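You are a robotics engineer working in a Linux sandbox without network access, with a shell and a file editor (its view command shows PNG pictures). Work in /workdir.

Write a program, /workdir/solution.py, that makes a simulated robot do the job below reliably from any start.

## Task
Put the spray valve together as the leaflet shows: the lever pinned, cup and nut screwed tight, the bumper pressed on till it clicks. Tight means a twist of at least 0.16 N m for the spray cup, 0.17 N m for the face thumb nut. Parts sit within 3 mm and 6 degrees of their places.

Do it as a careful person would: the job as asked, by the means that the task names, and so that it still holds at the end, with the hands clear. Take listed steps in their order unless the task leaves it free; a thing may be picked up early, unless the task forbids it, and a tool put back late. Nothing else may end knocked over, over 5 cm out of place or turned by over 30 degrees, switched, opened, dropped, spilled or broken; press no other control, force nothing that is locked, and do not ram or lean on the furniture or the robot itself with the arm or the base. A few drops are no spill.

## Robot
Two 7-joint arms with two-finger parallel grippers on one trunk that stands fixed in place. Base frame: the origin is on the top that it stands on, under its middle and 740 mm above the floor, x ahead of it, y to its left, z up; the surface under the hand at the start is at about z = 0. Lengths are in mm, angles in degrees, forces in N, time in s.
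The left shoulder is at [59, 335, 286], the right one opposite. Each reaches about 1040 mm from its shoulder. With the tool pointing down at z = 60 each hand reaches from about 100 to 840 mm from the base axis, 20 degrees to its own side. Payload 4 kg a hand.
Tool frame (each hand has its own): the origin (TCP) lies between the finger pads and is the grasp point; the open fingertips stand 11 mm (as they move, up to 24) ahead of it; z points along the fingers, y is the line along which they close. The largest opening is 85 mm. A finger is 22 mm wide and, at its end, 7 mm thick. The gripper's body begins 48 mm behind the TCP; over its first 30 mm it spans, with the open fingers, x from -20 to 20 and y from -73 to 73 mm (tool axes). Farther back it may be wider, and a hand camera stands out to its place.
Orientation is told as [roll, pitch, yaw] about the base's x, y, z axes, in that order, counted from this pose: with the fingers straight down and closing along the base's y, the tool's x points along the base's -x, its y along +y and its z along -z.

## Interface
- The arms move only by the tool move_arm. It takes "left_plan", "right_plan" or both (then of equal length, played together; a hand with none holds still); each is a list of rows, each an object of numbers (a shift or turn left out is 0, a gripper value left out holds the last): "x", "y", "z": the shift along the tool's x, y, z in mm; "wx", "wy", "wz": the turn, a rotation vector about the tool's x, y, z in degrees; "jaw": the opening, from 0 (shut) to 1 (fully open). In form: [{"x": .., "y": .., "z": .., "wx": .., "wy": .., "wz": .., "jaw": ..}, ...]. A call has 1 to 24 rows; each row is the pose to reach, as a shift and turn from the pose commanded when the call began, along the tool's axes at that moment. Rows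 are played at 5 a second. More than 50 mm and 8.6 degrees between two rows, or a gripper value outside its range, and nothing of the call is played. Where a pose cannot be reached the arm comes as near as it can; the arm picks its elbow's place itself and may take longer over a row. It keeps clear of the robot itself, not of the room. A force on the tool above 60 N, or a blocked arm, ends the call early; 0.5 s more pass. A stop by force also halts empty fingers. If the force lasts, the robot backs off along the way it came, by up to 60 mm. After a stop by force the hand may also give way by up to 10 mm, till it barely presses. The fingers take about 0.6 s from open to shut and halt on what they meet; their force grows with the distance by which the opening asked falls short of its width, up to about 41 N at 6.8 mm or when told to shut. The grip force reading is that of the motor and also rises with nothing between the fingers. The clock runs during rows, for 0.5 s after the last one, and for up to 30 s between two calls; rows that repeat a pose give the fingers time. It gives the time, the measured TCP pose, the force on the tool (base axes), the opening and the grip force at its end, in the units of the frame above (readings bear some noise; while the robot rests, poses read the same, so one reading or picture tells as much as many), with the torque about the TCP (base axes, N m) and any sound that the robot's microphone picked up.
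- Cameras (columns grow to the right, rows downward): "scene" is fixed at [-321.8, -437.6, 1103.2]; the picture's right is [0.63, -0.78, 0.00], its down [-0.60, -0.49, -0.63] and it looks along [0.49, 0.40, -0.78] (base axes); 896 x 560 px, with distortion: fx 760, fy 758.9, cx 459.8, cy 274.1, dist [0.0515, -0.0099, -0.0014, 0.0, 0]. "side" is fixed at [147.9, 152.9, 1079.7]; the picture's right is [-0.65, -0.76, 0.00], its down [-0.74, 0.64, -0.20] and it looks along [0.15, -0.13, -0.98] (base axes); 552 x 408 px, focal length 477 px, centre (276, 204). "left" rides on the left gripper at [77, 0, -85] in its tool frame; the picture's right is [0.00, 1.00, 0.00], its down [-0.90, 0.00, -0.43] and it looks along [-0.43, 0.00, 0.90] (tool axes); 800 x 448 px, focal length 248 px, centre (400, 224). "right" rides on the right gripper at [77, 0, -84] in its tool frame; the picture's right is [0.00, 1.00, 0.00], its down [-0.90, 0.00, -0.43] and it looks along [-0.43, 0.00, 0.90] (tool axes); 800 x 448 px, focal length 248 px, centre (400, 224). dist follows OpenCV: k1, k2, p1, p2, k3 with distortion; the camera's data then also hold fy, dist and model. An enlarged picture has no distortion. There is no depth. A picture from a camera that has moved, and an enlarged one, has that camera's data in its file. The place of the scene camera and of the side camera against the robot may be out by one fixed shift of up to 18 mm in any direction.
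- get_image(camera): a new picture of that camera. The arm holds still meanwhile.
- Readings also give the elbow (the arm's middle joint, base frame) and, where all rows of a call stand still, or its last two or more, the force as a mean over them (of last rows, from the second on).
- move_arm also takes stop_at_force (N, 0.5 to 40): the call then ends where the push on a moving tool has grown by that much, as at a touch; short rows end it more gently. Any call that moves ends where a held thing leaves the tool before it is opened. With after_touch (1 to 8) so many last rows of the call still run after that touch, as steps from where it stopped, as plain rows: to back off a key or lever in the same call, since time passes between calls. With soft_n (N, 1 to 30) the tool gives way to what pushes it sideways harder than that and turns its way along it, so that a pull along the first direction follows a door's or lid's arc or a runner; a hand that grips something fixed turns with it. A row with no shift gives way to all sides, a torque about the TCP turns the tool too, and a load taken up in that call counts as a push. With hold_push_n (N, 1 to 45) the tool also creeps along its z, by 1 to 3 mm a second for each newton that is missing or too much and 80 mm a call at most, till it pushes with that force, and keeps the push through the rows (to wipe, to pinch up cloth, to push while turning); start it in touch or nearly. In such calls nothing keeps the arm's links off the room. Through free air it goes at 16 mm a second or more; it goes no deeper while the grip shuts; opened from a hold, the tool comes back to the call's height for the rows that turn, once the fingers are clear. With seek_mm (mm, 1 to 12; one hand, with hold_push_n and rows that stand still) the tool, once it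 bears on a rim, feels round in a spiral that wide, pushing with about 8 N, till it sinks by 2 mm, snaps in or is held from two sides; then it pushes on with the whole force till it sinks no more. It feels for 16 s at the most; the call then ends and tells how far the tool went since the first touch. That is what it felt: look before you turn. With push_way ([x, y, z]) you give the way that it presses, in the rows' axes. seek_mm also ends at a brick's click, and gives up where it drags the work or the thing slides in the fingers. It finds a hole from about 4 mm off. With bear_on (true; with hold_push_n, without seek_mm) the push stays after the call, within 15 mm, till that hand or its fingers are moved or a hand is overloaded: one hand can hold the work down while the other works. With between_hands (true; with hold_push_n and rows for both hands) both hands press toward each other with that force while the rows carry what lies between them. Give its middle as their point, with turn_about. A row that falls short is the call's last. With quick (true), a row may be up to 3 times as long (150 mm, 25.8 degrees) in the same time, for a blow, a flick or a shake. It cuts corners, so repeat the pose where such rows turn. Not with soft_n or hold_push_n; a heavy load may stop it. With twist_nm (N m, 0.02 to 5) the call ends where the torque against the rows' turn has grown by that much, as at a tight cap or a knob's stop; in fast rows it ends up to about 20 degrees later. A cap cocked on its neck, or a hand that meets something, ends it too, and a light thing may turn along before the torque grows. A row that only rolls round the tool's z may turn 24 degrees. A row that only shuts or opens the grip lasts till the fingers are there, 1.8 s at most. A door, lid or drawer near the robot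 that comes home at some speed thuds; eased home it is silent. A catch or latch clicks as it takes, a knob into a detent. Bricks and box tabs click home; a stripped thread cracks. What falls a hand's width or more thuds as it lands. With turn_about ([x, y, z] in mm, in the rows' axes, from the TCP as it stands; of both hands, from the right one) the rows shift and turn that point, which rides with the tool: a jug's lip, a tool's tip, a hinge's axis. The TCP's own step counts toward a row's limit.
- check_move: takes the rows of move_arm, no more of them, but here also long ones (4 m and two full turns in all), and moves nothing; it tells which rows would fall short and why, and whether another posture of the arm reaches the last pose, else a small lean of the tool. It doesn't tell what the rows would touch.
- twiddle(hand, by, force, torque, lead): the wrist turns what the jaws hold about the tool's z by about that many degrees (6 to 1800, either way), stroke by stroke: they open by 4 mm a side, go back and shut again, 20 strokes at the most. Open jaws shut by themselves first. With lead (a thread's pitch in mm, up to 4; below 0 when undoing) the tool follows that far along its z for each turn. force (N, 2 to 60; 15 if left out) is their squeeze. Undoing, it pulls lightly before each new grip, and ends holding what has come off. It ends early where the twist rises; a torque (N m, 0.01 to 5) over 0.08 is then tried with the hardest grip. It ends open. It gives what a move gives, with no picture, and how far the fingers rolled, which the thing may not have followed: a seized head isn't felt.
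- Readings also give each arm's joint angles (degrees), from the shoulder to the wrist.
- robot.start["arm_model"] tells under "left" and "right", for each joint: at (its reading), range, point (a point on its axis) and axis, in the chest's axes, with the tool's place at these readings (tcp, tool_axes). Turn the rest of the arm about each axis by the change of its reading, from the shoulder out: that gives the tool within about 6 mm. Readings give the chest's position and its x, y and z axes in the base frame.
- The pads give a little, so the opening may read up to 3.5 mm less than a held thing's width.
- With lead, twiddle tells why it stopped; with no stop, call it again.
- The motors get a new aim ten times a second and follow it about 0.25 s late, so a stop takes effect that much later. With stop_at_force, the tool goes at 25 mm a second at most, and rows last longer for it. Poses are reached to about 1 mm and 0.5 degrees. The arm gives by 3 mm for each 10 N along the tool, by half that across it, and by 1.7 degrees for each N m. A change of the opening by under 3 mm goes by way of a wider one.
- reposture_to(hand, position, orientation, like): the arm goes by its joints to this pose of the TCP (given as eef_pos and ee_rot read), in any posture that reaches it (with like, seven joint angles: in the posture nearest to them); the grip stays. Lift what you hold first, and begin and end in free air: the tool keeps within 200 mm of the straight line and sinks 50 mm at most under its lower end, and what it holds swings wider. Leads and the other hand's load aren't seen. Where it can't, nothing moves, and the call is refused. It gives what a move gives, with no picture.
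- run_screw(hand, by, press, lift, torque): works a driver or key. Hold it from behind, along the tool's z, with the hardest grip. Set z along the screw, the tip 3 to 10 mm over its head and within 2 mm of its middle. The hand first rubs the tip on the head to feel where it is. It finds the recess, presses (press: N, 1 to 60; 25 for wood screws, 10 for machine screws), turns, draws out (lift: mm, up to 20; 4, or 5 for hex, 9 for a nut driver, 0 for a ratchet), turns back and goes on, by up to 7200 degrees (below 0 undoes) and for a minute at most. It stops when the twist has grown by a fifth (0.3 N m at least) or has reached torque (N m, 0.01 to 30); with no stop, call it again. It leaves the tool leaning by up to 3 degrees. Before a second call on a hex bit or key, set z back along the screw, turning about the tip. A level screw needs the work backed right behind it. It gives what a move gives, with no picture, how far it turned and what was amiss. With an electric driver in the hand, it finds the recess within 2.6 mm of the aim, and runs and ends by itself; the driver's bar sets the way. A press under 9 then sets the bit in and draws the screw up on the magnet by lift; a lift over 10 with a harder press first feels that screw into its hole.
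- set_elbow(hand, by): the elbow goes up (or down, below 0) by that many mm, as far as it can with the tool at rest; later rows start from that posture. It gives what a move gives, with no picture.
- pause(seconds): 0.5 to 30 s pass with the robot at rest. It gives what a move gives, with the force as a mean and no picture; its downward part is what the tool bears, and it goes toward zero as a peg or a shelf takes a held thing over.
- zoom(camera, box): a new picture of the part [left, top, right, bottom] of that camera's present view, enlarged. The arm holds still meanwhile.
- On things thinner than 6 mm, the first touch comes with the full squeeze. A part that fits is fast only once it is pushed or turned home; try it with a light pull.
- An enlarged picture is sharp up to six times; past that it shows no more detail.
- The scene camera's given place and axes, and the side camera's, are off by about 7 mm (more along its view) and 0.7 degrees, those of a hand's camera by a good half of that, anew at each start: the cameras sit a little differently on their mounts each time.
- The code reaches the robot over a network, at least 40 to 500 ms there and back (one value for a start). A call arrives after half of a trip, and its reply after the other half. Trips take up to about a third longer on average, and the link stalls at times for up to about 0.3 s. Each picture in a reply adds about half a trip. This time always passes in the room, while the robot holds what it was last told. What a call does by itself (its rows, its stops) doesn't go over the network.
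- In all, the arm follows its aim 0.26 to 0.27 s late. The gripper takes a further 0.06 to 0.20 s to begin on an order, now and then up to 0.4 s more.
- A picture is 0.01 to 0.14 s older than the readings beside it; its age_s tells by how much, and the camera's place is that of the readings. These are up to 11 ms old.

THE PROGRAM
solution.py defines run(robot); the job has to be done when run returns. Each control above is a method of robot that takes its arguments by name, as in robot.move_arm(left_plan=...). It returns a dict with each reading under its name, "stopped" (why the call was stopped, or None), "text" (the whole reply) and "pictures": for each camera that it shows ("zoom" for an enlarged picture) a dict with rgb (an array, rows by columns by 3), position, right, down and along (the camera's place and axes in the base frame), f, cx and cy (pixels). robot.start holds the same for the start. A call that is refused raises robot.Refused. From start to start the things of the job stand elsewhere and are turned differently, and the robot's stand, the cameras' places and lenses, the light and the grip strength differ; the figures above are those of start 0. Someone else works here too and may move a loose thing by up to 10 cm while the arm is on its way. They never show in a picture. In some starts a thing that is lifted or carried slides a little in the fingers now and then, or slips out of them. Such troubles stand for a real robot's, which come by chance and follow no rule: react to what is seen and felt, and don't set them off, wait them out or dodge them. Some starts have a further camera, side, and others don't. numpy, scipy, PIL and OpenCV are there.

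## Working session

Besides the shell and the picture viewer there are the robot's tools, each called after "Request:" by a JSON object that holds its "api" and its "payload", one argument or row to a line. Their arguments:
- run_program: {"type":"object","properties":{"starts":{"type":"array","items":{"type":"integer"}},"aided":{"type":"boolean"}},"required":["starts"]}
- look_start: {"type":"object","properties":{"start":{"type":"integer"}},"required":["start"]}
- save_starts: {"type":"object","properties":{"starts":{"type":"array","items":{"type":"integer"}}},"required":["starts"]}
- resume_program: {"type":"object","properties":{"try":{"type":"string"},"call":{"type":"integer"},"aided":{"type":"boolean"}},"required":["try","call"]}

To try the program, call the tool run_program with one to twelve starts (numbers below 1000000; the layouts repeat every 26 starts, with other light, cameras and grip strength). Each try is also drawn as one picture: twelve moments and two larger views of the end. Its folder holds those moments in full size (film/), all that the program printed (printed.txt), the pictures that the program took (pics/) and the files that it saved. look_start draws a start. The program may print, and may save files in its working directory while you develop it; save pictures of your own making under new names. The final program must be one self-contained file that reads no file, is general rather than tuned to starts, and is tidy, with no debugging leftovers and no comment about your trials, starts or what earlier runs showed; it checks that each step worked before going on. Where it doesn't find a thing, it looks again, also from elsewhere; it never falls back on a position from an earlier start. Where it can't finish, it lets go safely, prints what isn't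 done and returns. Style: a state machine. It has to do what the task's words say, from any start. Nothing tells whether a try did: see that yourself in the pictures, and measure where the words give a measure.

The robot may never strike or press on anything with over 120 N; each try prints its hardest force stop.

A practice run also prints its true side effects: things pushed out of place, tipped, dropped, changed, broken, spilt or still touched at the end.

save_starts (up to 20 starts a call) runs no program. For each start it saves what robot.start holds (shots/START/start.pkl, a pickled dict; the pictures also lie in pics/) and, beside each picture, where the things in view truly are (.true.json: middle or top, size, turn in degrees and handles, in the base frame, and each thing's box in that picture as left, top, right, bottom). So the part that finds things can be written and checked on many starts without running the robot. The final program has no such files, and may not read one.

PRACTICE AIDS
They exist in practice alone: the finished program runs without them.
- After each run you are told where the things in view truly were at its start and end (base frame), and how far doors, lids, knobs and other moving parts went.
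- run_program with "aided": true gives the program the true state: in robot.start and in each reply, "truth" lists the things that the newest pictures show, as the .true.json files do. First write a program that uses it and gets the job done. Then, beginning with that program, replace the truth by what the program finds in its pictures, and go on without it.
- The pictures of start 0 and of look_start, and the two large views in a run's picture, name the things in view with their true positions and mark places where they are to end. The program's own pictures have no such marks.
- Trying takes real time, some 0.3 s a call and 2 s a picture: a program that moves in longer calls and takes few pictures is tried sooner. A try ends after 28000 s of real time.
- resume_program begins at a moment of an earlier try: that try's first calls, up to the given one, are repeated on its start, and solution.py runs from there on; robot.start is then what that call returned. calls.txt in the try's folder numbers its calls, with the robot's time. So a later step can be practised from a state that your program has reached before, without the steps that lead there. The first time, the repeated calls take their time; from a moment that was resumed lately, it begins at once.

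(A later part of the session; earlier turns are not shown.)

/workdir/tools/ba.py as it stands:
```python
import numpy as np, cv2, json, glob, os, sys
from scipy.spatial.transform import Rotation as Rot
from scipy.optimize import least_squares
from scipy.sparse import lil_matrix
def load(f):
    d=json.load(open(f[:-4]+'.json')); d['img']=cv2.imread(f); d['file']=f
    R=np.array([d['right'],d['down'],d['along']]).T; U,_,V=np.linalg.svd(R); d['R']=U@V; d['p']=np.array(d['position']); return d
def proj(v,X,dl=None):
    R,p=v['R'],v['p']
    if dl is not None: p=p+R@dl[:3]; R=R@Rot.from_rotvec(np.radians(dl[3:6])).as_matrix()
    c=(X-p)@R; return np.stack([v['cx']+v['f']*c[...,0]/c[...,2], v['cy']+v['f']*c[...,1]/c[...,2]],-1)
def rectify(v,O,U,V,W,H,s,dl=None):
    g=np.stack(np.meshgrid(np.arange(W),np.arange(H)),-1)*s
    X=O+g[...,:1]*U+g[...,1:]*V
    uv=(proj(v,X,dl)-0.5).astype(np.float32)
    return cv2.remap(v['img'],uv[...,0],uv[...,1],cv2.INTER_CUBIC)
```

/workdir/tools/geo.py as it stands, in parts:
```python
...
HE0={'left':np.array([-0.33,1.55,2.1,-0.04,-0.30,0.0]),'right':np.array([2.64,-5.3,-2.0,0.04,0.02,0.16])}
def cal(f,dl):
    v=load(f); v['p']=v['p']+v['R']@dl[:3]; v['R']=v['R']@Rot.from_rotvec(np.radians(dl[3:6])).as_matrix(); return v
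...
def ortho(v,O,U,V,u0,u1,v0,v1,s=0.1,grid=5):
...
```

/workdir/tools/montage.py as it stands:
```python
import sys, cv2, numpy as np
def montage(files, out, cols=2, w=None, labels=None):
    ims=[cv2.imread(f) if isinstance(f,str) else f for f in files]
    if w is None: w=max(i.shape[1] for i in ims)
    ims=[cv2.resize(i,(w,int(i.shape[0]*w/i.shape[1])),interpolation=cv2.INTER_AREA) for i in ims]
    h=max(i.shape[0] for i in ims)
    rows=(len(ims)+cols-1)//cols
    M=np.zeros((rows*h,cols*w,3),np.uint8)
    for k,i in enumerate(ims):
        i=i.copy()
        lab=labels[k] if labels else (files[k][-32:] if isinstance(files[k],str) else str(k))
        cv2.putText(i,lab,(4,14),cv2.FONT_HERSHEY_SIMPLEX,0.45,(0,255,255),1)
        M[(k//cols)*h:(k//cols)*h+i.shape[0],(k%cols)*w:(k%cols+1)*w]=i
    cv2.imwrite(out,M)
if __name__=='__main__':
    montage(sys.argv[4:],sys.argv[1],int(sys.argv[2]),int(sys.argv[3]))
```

View /workdir/tmp/m.png

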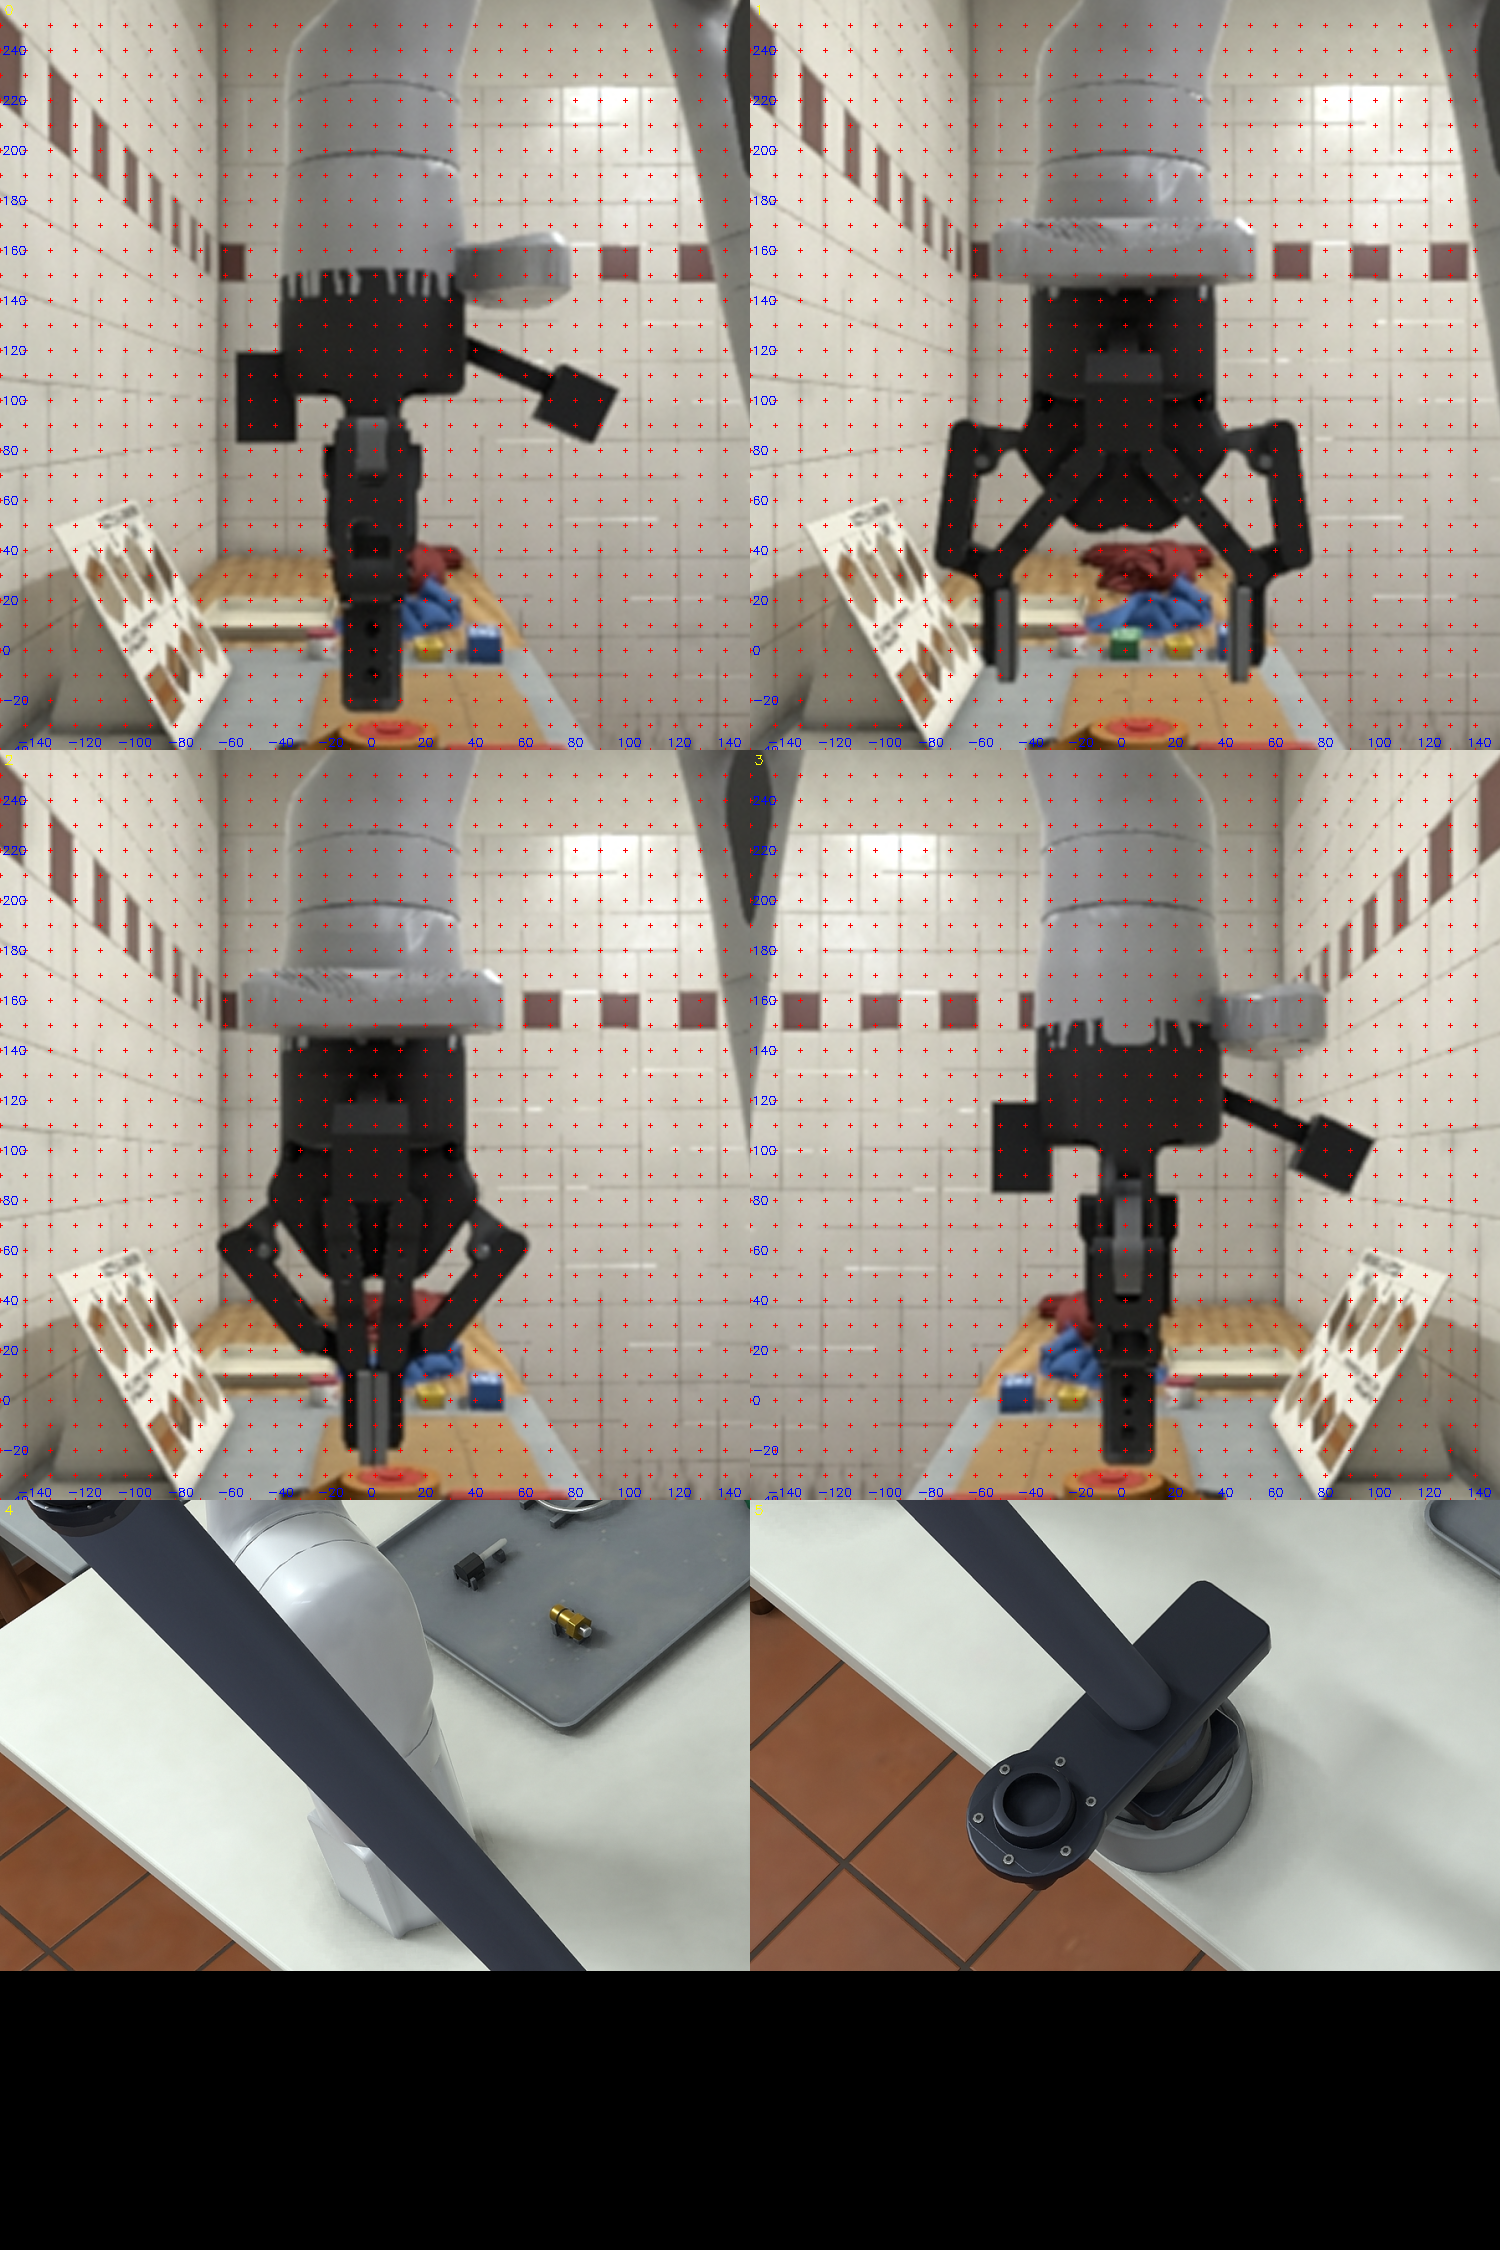

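```bash
cd /workdir; cat > tmp/t.py <<'EOF'
import pickle, numpy as np
from scipy.spatial.transform import Rotation as Rot
np.set_printoptions(suppress=True,precision=2,linewidth=200)
for s in (0,2,5):
  d=pickle.load(open(f'shots/{s}/start.pkl','rb'))
  for h in ('left','right'):
    m=d['arm_model'][h]
    P=np.array(m['point']); A=np.array(m['axis']); T=np.array(m['tcp']); R=np.array(m['tool_axes']).T
    for i in range(7):
        Q=Rot.from_rotvec(-A[i]/np.linalg.norm(A[i])*np.radians(m['at'][i])).as_matrix()
        P[i+1:]=(P[i+1:]-P[i])@Q.T+P[i]; A[i+1:]=A[i+1:]@Q.T; T=Q@(T-P[i])+P[i]; R=Q@R
    print(s,h,P.tolist() and np.round(P,1).tolist(),np.round(A,3).tolist(),T,np.round(R,3).tolist())
EOF
python3 tmp/t.py
cat > tmp/t.py <<'EOF'
import sys; sys.path.insert(0,'tools')
from geo import *
P='runs/005_start0/pics/'
r=lambda n:cal(P+'%03d_zoom.png'%n,HE0['right']); l=lambda n:cal(P+'%03d_zoom.png'%n,HE0['left'])
X,Y,Z=np.eye(3)
ims=[ortho(r(3),[358,-79,28],X,Y,-70,70,-35,35,s=0.15),ortho(r(5),[358,-79,28],X,Y,-70,70,-35,35,s=0.15),
     ortho(l(38),[291,403,19],Y,-X,-35,35,-17.5,17.5,s=0.075),ortho(l(45),[299,510,18],X,Y,-35,35,-17.5,17.5,s=0.075),
     ortho(r(17),[274,-230,34],X,Y,-70,70,-35,35,s=0.15),ortho(r(20),[274,-230,0],Y,Z,-60,60,0,60,s=0.128),]
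montage(ims,'tmp/m.png',2)
EOF
python3 tmp/t.py
```

```text
0 left [[60.0, 330.0, -128.3], [60.0, 335.4, 0.0], [59.9, 341.7, 210.4], [60.0, 335.4, 420.8], [60.0, 329.0, 629.2], [59.9, 328.9, 735.1], [59.9, 328.7, 902.6]] [[0.0, 0.0, -1.0], [0.0, 1.0, 0.0], [0.0, 0.0, 1.0], [0.0, 1.0, 0.0], [0.0, -0.0, 1.0], [0.0, 1.0, 0.0], [0.0, -0.0, 1.0]] [  59.89  328.68 1044.56] [[-1.0, -0.0, 0.0], [0.0, -1.0, -0.0], [0.0, -0.0, 1.0]]
0 right [[60.0, -330.0, -128.3], [60.0, -335.4, -0.0], [60.0, -341.7, 210.5], [60.0, -335.4, 420.8], [60.1, -329.0, 629.3], [60.1, -328.8, 735.2], [60.1, -328.7, 902.7]] [[0.0, 0.0, 1.0], [0.0, 1.0, 0.0], [-0.0, 0.0, -1.0], [0.0, 1.0, 0.0], [-0.0, 0.0, -1.0], [-0.0, 1.0, 0.0], [-0.0, 0.0, -1.0]] [  60.12 -328.8  1044.75] [[-1.0, 0.0, 0.0], [-0.0, -1.0, -0.0], [0.0, -0.0, 1.0]]
2 left [[60.0, 330.0, -128.3], [60.0, 335.4, 0.0], [60.0, 341.7, 210.4], [60.0, 335.3, 420.8], [59.9, 328.9, 629.3], [60.0, 328.7, 735.2], [60.0, 328.6, 902.6]] [[0.0, 0.0, -1.0], [-0.0, 1.0, 0.0], [-0.0, -0.0, 1.0], [0.0, 1.0, 0.0], [-0.0, -0.0, 1.0], [0.0, 1.0, 0.0], [0.0, -0.0, 1.0]] [  60.01  328.58 1044.68] [[-1.0, -0.0, 0.0], [0.0, -1.0, -0.0], [0.0, -0.0, 1.0]]
2 right [[60.0, -330.0, -128.3], [60.0, -335.3, 0.0], [60.0, -341.8, 210.4], [60.0, -335.4, 420.8], [59.9, -329.0, 629.2], [59.9, -328.9, 735.1], [59.8, -328.6, 902.6]] [[0.0, 0.0, 1.0], [0.0, 1.0, 0.0], [0.0, -0.0, -1.0], [0.0, 1.0, 0.0], [0.0, -0.0, -1.0], [0.0, 1.0, -0.0], [0.0, -0.0, -1.0]] [  59.8  -328.63 1044.61] [[-1.0, -0.0, -0.0], [0.0, -1.0, 0.0], [-0.0, 0.0, 1.0]]
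5 left [[60.0, 330.0, -128.3], [60.1, 335.3, 0.0], [60.0, 341.8, 210.4], [60.0, 335.4, 420.8], [60.0, 329.0, 629.2], [60.0, 328.9, 735.1], [59.9, 328.7, 902.6]] [[0.0, 0.0, -1.0], [-0.0, 1.0, 0.0], [-0.0, -0.0, 1.0], [-0.0, 1.0, -0.0], [0.0, 0.0, 1.0], [-0.0, 1.0, -0.0], [-0.0, 0.0, 1.0]] [  59.89  328.67 1044.62] [[-1.0, 0.0, -0.0], [-0.0, -1.0, 0.0], [-0.0, 0.0, 1.0]]
5 right [[60.0, -330.0, -128.3], [60.0, -335.4, -0.0], [60.0, -341.8, 210.5], [59.9, -335.3, 420.8], [59.8, -329.0, 629.2], [59.8, -328.9, 735.1], [59.8, -328.7, 902.6]] [[0.0, 0.0, 1.0], [-0.0, 1.0, 0.0], [0.0, 0.0, -1.0], [-0.0, 1.0, 0.0], [0.0, 0.0, -1.0], [-0.0, 1.0, 0.0], [0.0, 0.0, -1.0]] [  59.9  -328.72 1044.62] [[-1.0, 0.0, -0.0], [-0.0, -1.0, -0.0], [-0.0, -0.0, 1.0]]
```

View /workdir/tmp/m.png

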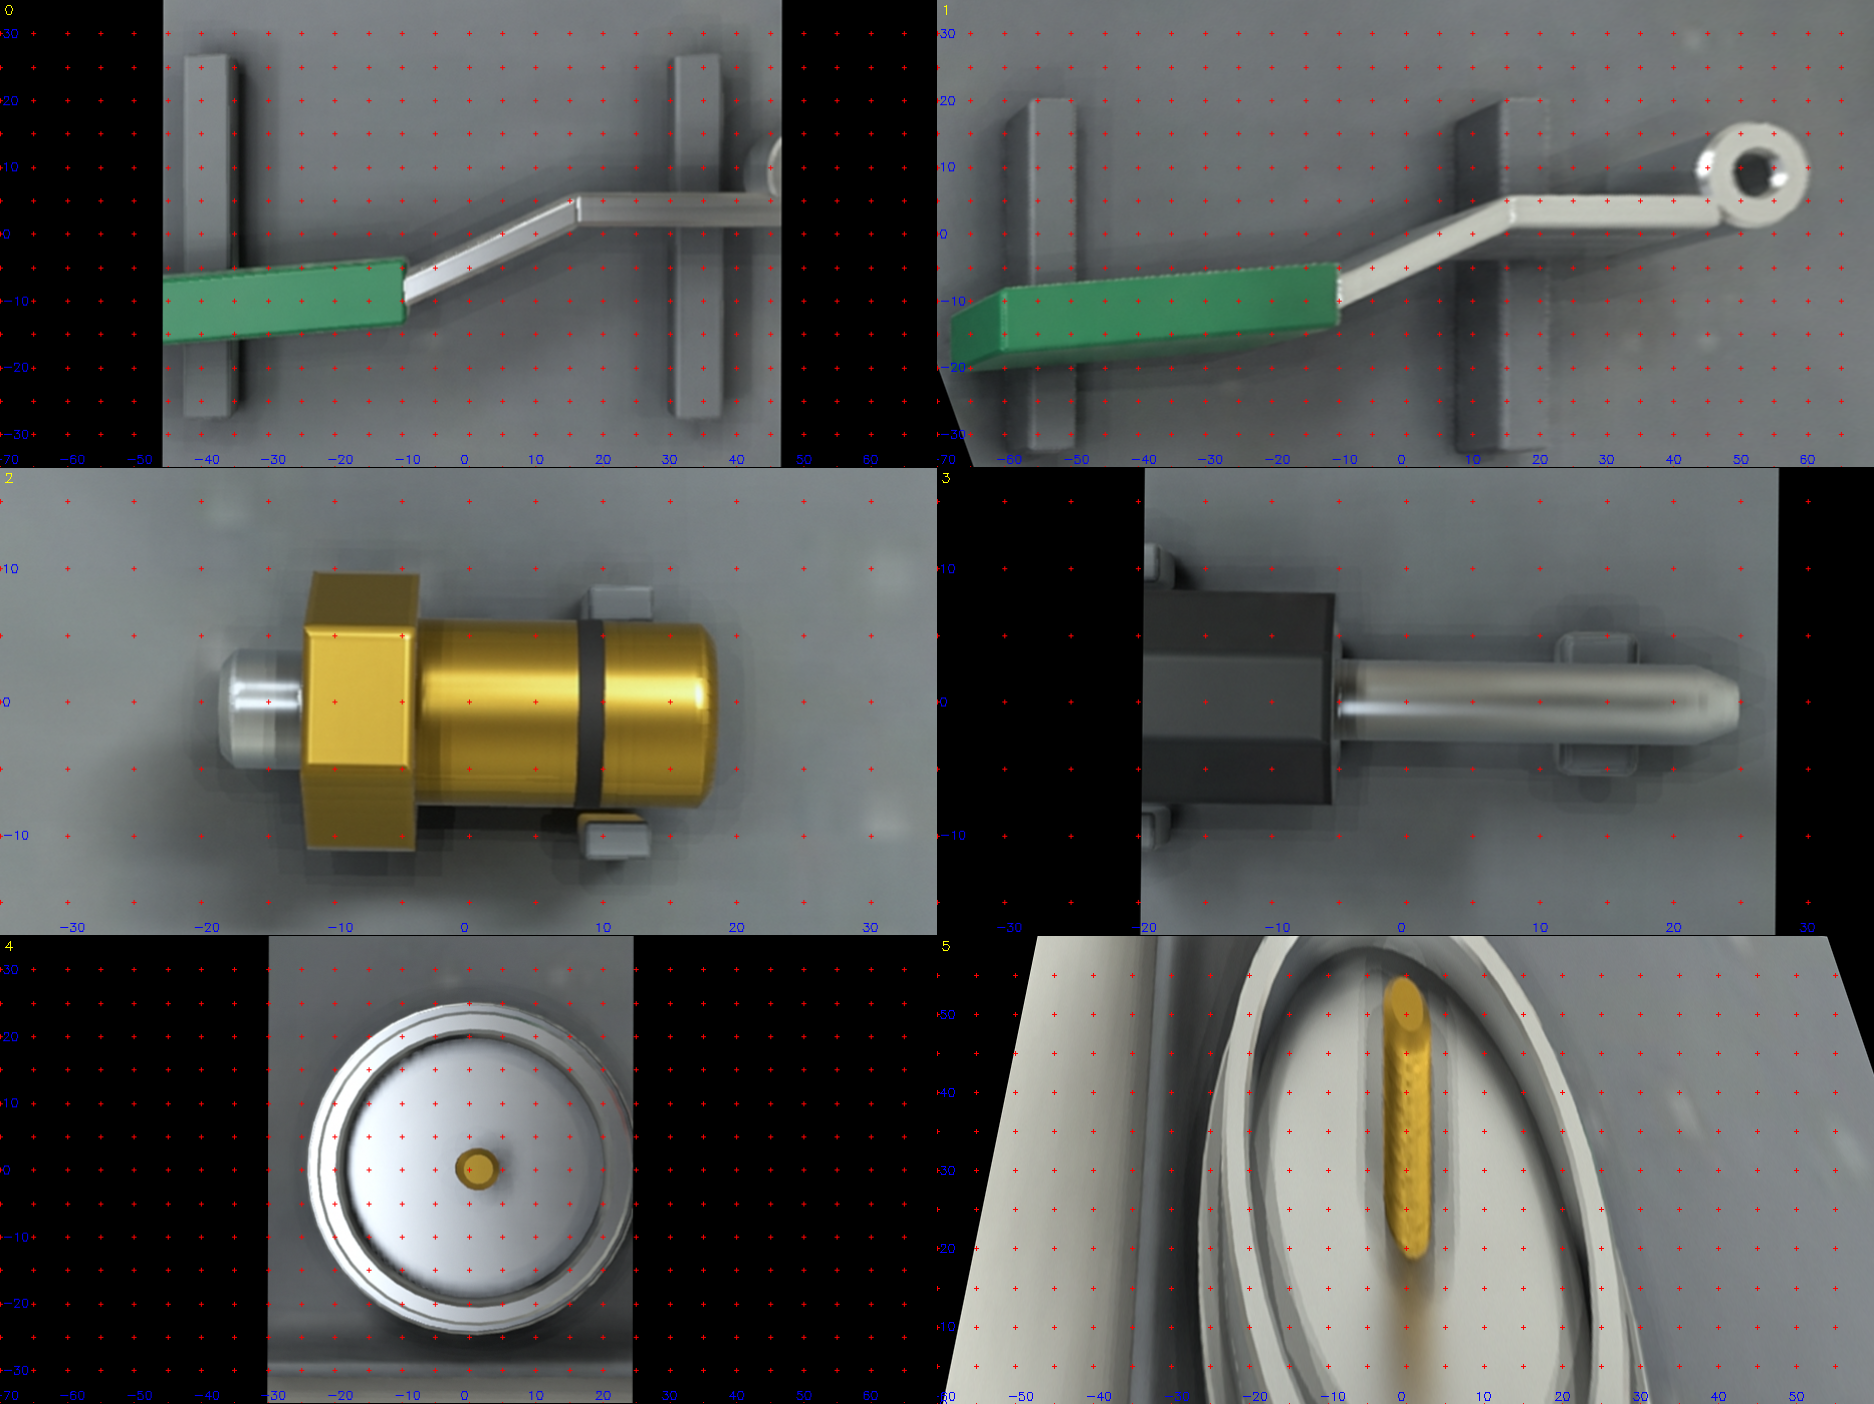

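```bash
cd /workdir; ls -la . tools tmp runs shots | head -100; cat tools/lib0.py; cat tools/geo.py; cat tools/ba.py; cat tools/montage.py
```

```text
.:
total 40
drwxr-xr-x  8 agent agent 4096 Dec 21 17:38 .
drwxr-xr-x 22 root  root  4096 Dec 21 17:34 ..
drwxr-xr-x  2 agent agent 4096 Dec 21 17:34 pics
drwxr-xr-x 11 agent agent 4096 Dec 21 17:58 runs
drwxr-xr-x 15 agent agent 4096 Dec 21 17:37 shots
-rw-r--r--  1 agent agent 4410 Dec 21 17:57 solution.py
drwxr-xr-x  3 agent agent 4096 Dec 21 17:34 start0
drwxr-xr-x  2 agent agent 4096 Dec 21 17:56 tmp
drwxr-xr-x  2 agent agent 4096 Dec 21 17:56 tools

runs:
total 44
drwxr-xr-x 11 agent agent 4096 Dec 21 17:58 .
drwxr-xr-x  8 agent agent 4096 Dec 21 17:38 ..
drwxr-xr-x  4 agent agent 4096 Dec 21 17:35 001_start0
drwxr-xr-x  4 agent agent 4096 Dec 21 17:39 003_start0
drwxr-xr-x  4 agent agent 4096 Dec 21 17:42 004_start0
drwxr-xr-x  4 agent agent 4096 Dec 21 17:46 005_start0
drwxr-xr-x  4 agent agent 4096 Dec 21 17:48 006_start0
drwxr-xr-x  4 agent agent 4096 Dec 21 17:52 007_start0
drwxr-xr-x  4 agent agent 4096 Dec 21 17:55 008_start0
drwxr-xr-x  4 agent agent 4096 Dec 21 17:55 008_start1
drwxr-xr-x  4 agent agent 4096 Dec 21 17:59 009_start0

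shots:
total 60
drwxr-xr-x 15 agent agent 4096 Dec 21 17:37 .
drwxr-xr-x  8 agent agent 4096 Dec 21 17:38 ..
drwxr-xr-x  3 agent agent 4096 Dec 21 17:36 0
drwxr-xr-x  3 agent agent 4096 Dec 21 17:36 1
drwxr-xr-x  3 agent agent 4096 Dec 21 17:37 10
drwxr-xr-x  3 agent agent 4096 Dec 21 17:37 11
drwxr-xr-x  3 agent agent 4096 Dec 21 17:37 12
drwxr-xr-x  3 agent agent 4096 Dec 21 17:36 2
drwxr-xr-x  3 agent agent 4096 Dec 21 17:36 3
drwxr-xr-x  3 agent agent 4096 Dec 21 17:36 4
drwxr-xr-x  3 agent agent 4096 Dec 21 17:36 5
drwxr-xr-x  3 agent agent 4096 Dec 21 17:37 6
drwxr-xr-x  3 agent agent 4096 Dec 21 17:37 7
drwxr-xr-x  3 agent agent 4096 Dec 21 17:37 8
drwxr-xr-x  3 agent agent 4096 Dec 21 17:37 9

tmp:
total 6144
drwxr-xr-x 2 agent agent    4096 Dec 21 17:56 .
drwxr-xr-x 8 agent agent    4096 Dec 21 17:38 ..
-rw-r--r-- 1 agent agent    1087 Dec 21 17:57 e.py
-rw-r--r-- 1 agent agent 2061246 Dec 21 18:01 m.png
-rw-r--r-- 1 agent agent 4208972 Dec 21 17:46 m2.png
-rw-r--r-- 1 agent agent     558 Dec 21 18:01 t.py

tools:
total 24
drwxr-xr-x 2 agent agent 4096 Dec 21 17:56 .
drwxr-xr-x 8 agent agent 4096 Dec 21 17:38 ..
-rw-r--r-- 1 agent agent  871 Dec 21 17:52 ba.py
-rw-r--r-- 1 agent agent 2064 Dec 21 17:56 geo.py
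-rw-r--r-- 1 agent agent 3323 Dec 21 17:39 lib0.py
-rw-r--r-- 1 agent agent  823 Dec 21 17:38 montage.py
import numpy as np, time
from scipy.spatial.transform import Rotation as Rot, Slerp
R0 = np.diag([-1.0, 1.0, -1.0])
def rpy2R(e): return Rot.from_euler('xyz', e, degrees=True).as_matrix() @ R0
def R2rpy(R): return Rot.from_matrix(R @ R0.T).as_euler('xyz', degrees=True)
def Rz(a): return Rot.from_euler('z', a, degrees=True).as_matrix()
def Ry(a): return Rot.from_euler('y', a, degrees=True).as_matrix()
def Rx(a): return Rot.from_euler('x', a, degrees=True).as_matrix()
def unit(v):
    v = np.asarray(v, float); return v / np.linalg.norm(v)
CAM_T = np.array([77.0, 0, -85]); CAM_A = np.radians(25.5)
CAM_R = np.array([[0, 1, 0], [-np.cos(CAM_A), 0, -np.sin(CAM_A)], [-np.sin(CAM_A), 0, np.cos(CAM_A)]]).T
class Bot:
    def __init__(s, robot):
        s.r = robot; s.last = robot.start; s.truth = {}
        s.note(robot.start)
    def note(s, rep):
        if 'left_eef_pos' in rep: s.last = rep
        for t in rep.get('truth', []) or []: s.truth[t['name']] = t
        return rep
    def pose(s, h): return np.array(s.last[h + '_eef_pos'], float), rpy2R(s.last[h + '_ee_rot'])
    def rows(s, h, wps, jaw=None, step=45, astep=8):
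        p0, Ra = s.pose(h); out = []; pp, RR = p0, Ra
        for p, R in wps:
            p = np.asarray(p, float)
            rv = Rot.from_matrix(RR.T @ R).as_rotvec()
            n = max(1, int(np.ceil(max(np.linalg.norm(p - pp) / step, np.degrees(np.linalg.norm(rv)) / astep))))
            for i in range(1, n + 1):
                out.append((pp + (p - pp) * i / n, RR @ Rot.from_rotvec(rv * i / n).as_matrix()))
            pp, RR = p, R
        return out
    def rel(s, h, poses, jaw=None):
        p0, Ra = s.pose(h); out = []
        for p, R in poses:
            d = Ra.T @ (p - p0); w = np.degrees(Rot.from_matrix(Ra.T @ R).as_rotvec())
            row = dict(x=float(d[0]), y=float(d[1]), z=float(d[2]), wx=float(w[0]), wy=float(w[1]), wz=float(w[2]))
            if jaw is not None: row['jaw'] = float(jaw)
            out.append(row)
        return out
    def go(s, h, p, R, jaw=None, step=45, astep=8, **kw):
        poses = s.rows(h, [(p, R)], step=step, astep=astep)
        while poses:
            t = time.time()
            rep = s.note(s.r.move_arm(**{h + '_plan': s.rel(h, poses[:24], jaw)}, **kw)); poses = poses[24:]
            if rep['stopped']: print('stopped:', rep['stopped']); break
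        q, Q = s.pose(h)
        print('go', h, np.round(p, 1), 'err', np.round(q - p, 2), np.round(np.degrees(Rot.from_matrix(Q @ R.T).as_rotvec()), 2), 'F', rep[h + '_contact_force'], 'w', rep[h + '_gripper_width'], rep[h + '_grasp_force'], 't', rep['time_s'], 'q', rep[h+'_joint angles'])
        return rep
    def cam_pose(s, eye, target, up=(0, 0, 1)):
        z = unit(np.asarray(target, float) - eye); x = unit(np.cross(up, z)); y = np.cross(z, x)
        R = np.stack([x, y, z], 1) @ CAM_R.T
        return np.asarray(eye, float) - R @ CAM_T, R
    def zoom_at(s, h, X, mag=4):
        p, R = s.pose(h); c = (R @ CAM_R).T @ (np.asarray(X, float) - p - R @ CAM_T)
        u, v = 400 + 248.1 * c[0] / c[2], 224 + 248.1 * c[1] / c[2]
        w, hh = 400 / mag, 224 / mag
        u = np.clip(u, w, 800 - w); v = np.clip(v, hh, 448 - hh)
        return s.note(s.r.zoom(camera=h, box=[int(round(u - w)), int(round(v - hh)), int(round(u + w)), int(round(v + hh))]))
import sys; sys.path.insert(0,'/workdir/tools')
from ba import *
from montage import montage
np.set_printoptions(suppress=True,linewidth=200,precision=3)
HE0={'left':np.array([-0.33,1.55,2.1,-0.04,-0.30,0.0]),'right':np.array([2.64,-5.3,-2.0,0.04,0.02,0.16])}
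def cal(f,dl):
    v=load(f); v['p']=v['p']+v['R']@dl[:3]; v['R']=v['R']@Rot.from_rotvec(np.radians(dl[3:6])).as_matrix(); return v
def Rz(a): return Rot.from_euler('z', a, degrees=True).as_matrix()
def ray(v,uv):
    d=v['R']@np.array([(uv[0]-v['cx'])/v['f'],(uv[1]-v['cy'])/v['f'],1]); return d/np.linalg.norm(d)
def tri(obs):
    A=np.zeros((3,3));b=np.zeros(3)
    for v,uv in obs:
        d=ray(v,uv); M=np.eye(3)-np.outer(d,d); A+=M; b+=M@v['p']
    return np.linalg.solve(A,b)
def circ(c,ax,r,n=90):
    ax=np.array(ax,float); ax/=np.linalg.norm(ax); a=np.cross(ax,[0.3,0.5,0.81]); a/=np.linalg.norm(a); b=np.cross(ax,a)
    t=np.linspace(0,2*np.pi,n); return np.array(c)+r*(np.cos(t)[:,None]*a+np.sin(t)[:,None]*b)
def draw(v,curves,col=(0,0,255),img=None,dots=True):
    im=v['img'].copy() if img is None else img
    for c in curves:
        uv=proj(v,np.asarray(c,float))-0.5
        if dots and len(uv)>20:
            for p in uv[::2]: cv2.circle(im,tuple((p*16).astype(int).tolist()),10,col,-1,cv2.LINE_AA,4)
        else: cv2.polylines(im,[(uv*16).astype(np.int32)],False,col,1,cv2.LINE_AA,4)
    return im
def ortho(v,O,U,V,u0,u1,v0,v1,s=0.1,grid=5):
    "view rectified onto a plane, with a mm grid"
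    O,U,V=[np.array(a,float) for a in (O,U,V)]
    im=rectify(v,O+U*u0+V*v1,U,-V,int((u1-u0)/s),int((v1-v0)/s),s)
    for u in np.arange(np.ceil(u0/grid)*grid,u1,grid):
        for w in np.arange(np.ceil(v0/grid)*grid,v1,grid):
            cv2.drawMarker(im,(int(round((u-u0)/s)),int(round((v1-w)/s))),(0,0,255),cv2.MARKER_CROSS,5)
        if u%(2*grid)==0: cv2.putText(im,'%g'%u,(int((u-u0)/s)-8,im.shape[0]-4),0,0.4,(255,0,0),1)
    for w in np.arange(np.ceil(v0/grid)*grid,v1,grid):
        if w%(2*grid)==0: cv2.putText(im,'%g'%w,(2,int((v1-w)/s)+4),0,0.4,(255,0,0),1)
    return im
import numpy as np, cv2, json, glob, os, sys
from scipy.spatial.transform import Rotation as Rot
from scipy.optimize import least_squares
from scipy.sparse import lil_matrix
def load(f):
    d=json.load(open(f[:-4]+'.json')); d['img']=cv2.imread(f); d['file']=f
    R=np.array([d['right'],d['down'],d['along']]).T; U,_,V=np.linalg.svd(R); d['R']=U@V; d['p']=np.array(d['position']); return d
def proj(v,X,dl=None):
    R,p=v['R'],v['p']
    if dl is not None: p=p+R@dl[:3]; R=R@Rot.from_rotvec(np.radians(dl[3:6])).as_matrix()
    c=(X-p)@R; return np.stack([v['cx']+v['f']*c[...,0]/c[...,2], v['cy']+v['f']*c[...,1]/c[...,2]],-1)
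def rectify(v,O,U,V,W,H,s,dl=None):
    g=np.stack(np.meshgrid(np.arange(W),np.arange(H)),-1)*s
    X=O+g[...,:1]*U+g[...,1:]*V
    uv=(proj(v,X,dl)-0.5).astype(np.float32)
    return cv2.remap(v['img'],uv[...,0],uv[...,1],cv2.INTER_CUBIC)
import sys, cv2, numpy as np
def montage(files, out, cols=2, w=None, labels=None):
    ims=[cv2.imread(f) if isinstance(f,str) else f for f in files]
    if w is None: w=max(i.shape[1] for i in ims)
    ims=[cv2.resize(i,(w,int(i.shape[0]*w/i.shape[1])),interpolation=cv2.INTER_AREA) for i in ims]
    h=max(i.shape[0] for i in ims)
    rows=(len(ims)+cols-1)//cols
    M=np.zeros((rows*h,cols*w,3),np.uint8)
    for k,i in enumerate(ims):
        i=i.copy()
        lab=labels[k] if labels else (files[k][-32:] if isinstance(files[k],str) else str(k))
        cv2.putText(i,lab,(4,14),cv2.FONT_HERSHEY_SIMPLEX,0.45,(0,255,255),1)
        M[(k//cols)*h:(k//cols)*h+i.shape[0],(k%cols)*w:(k%cols+1)*w]=i
    cv2.imwrite(out,M)
if __name__=='__main__':
    montage(sys.argv[4:],sys.argv[1],int(sys.argv[2]),int(sys.argv[3]))
```

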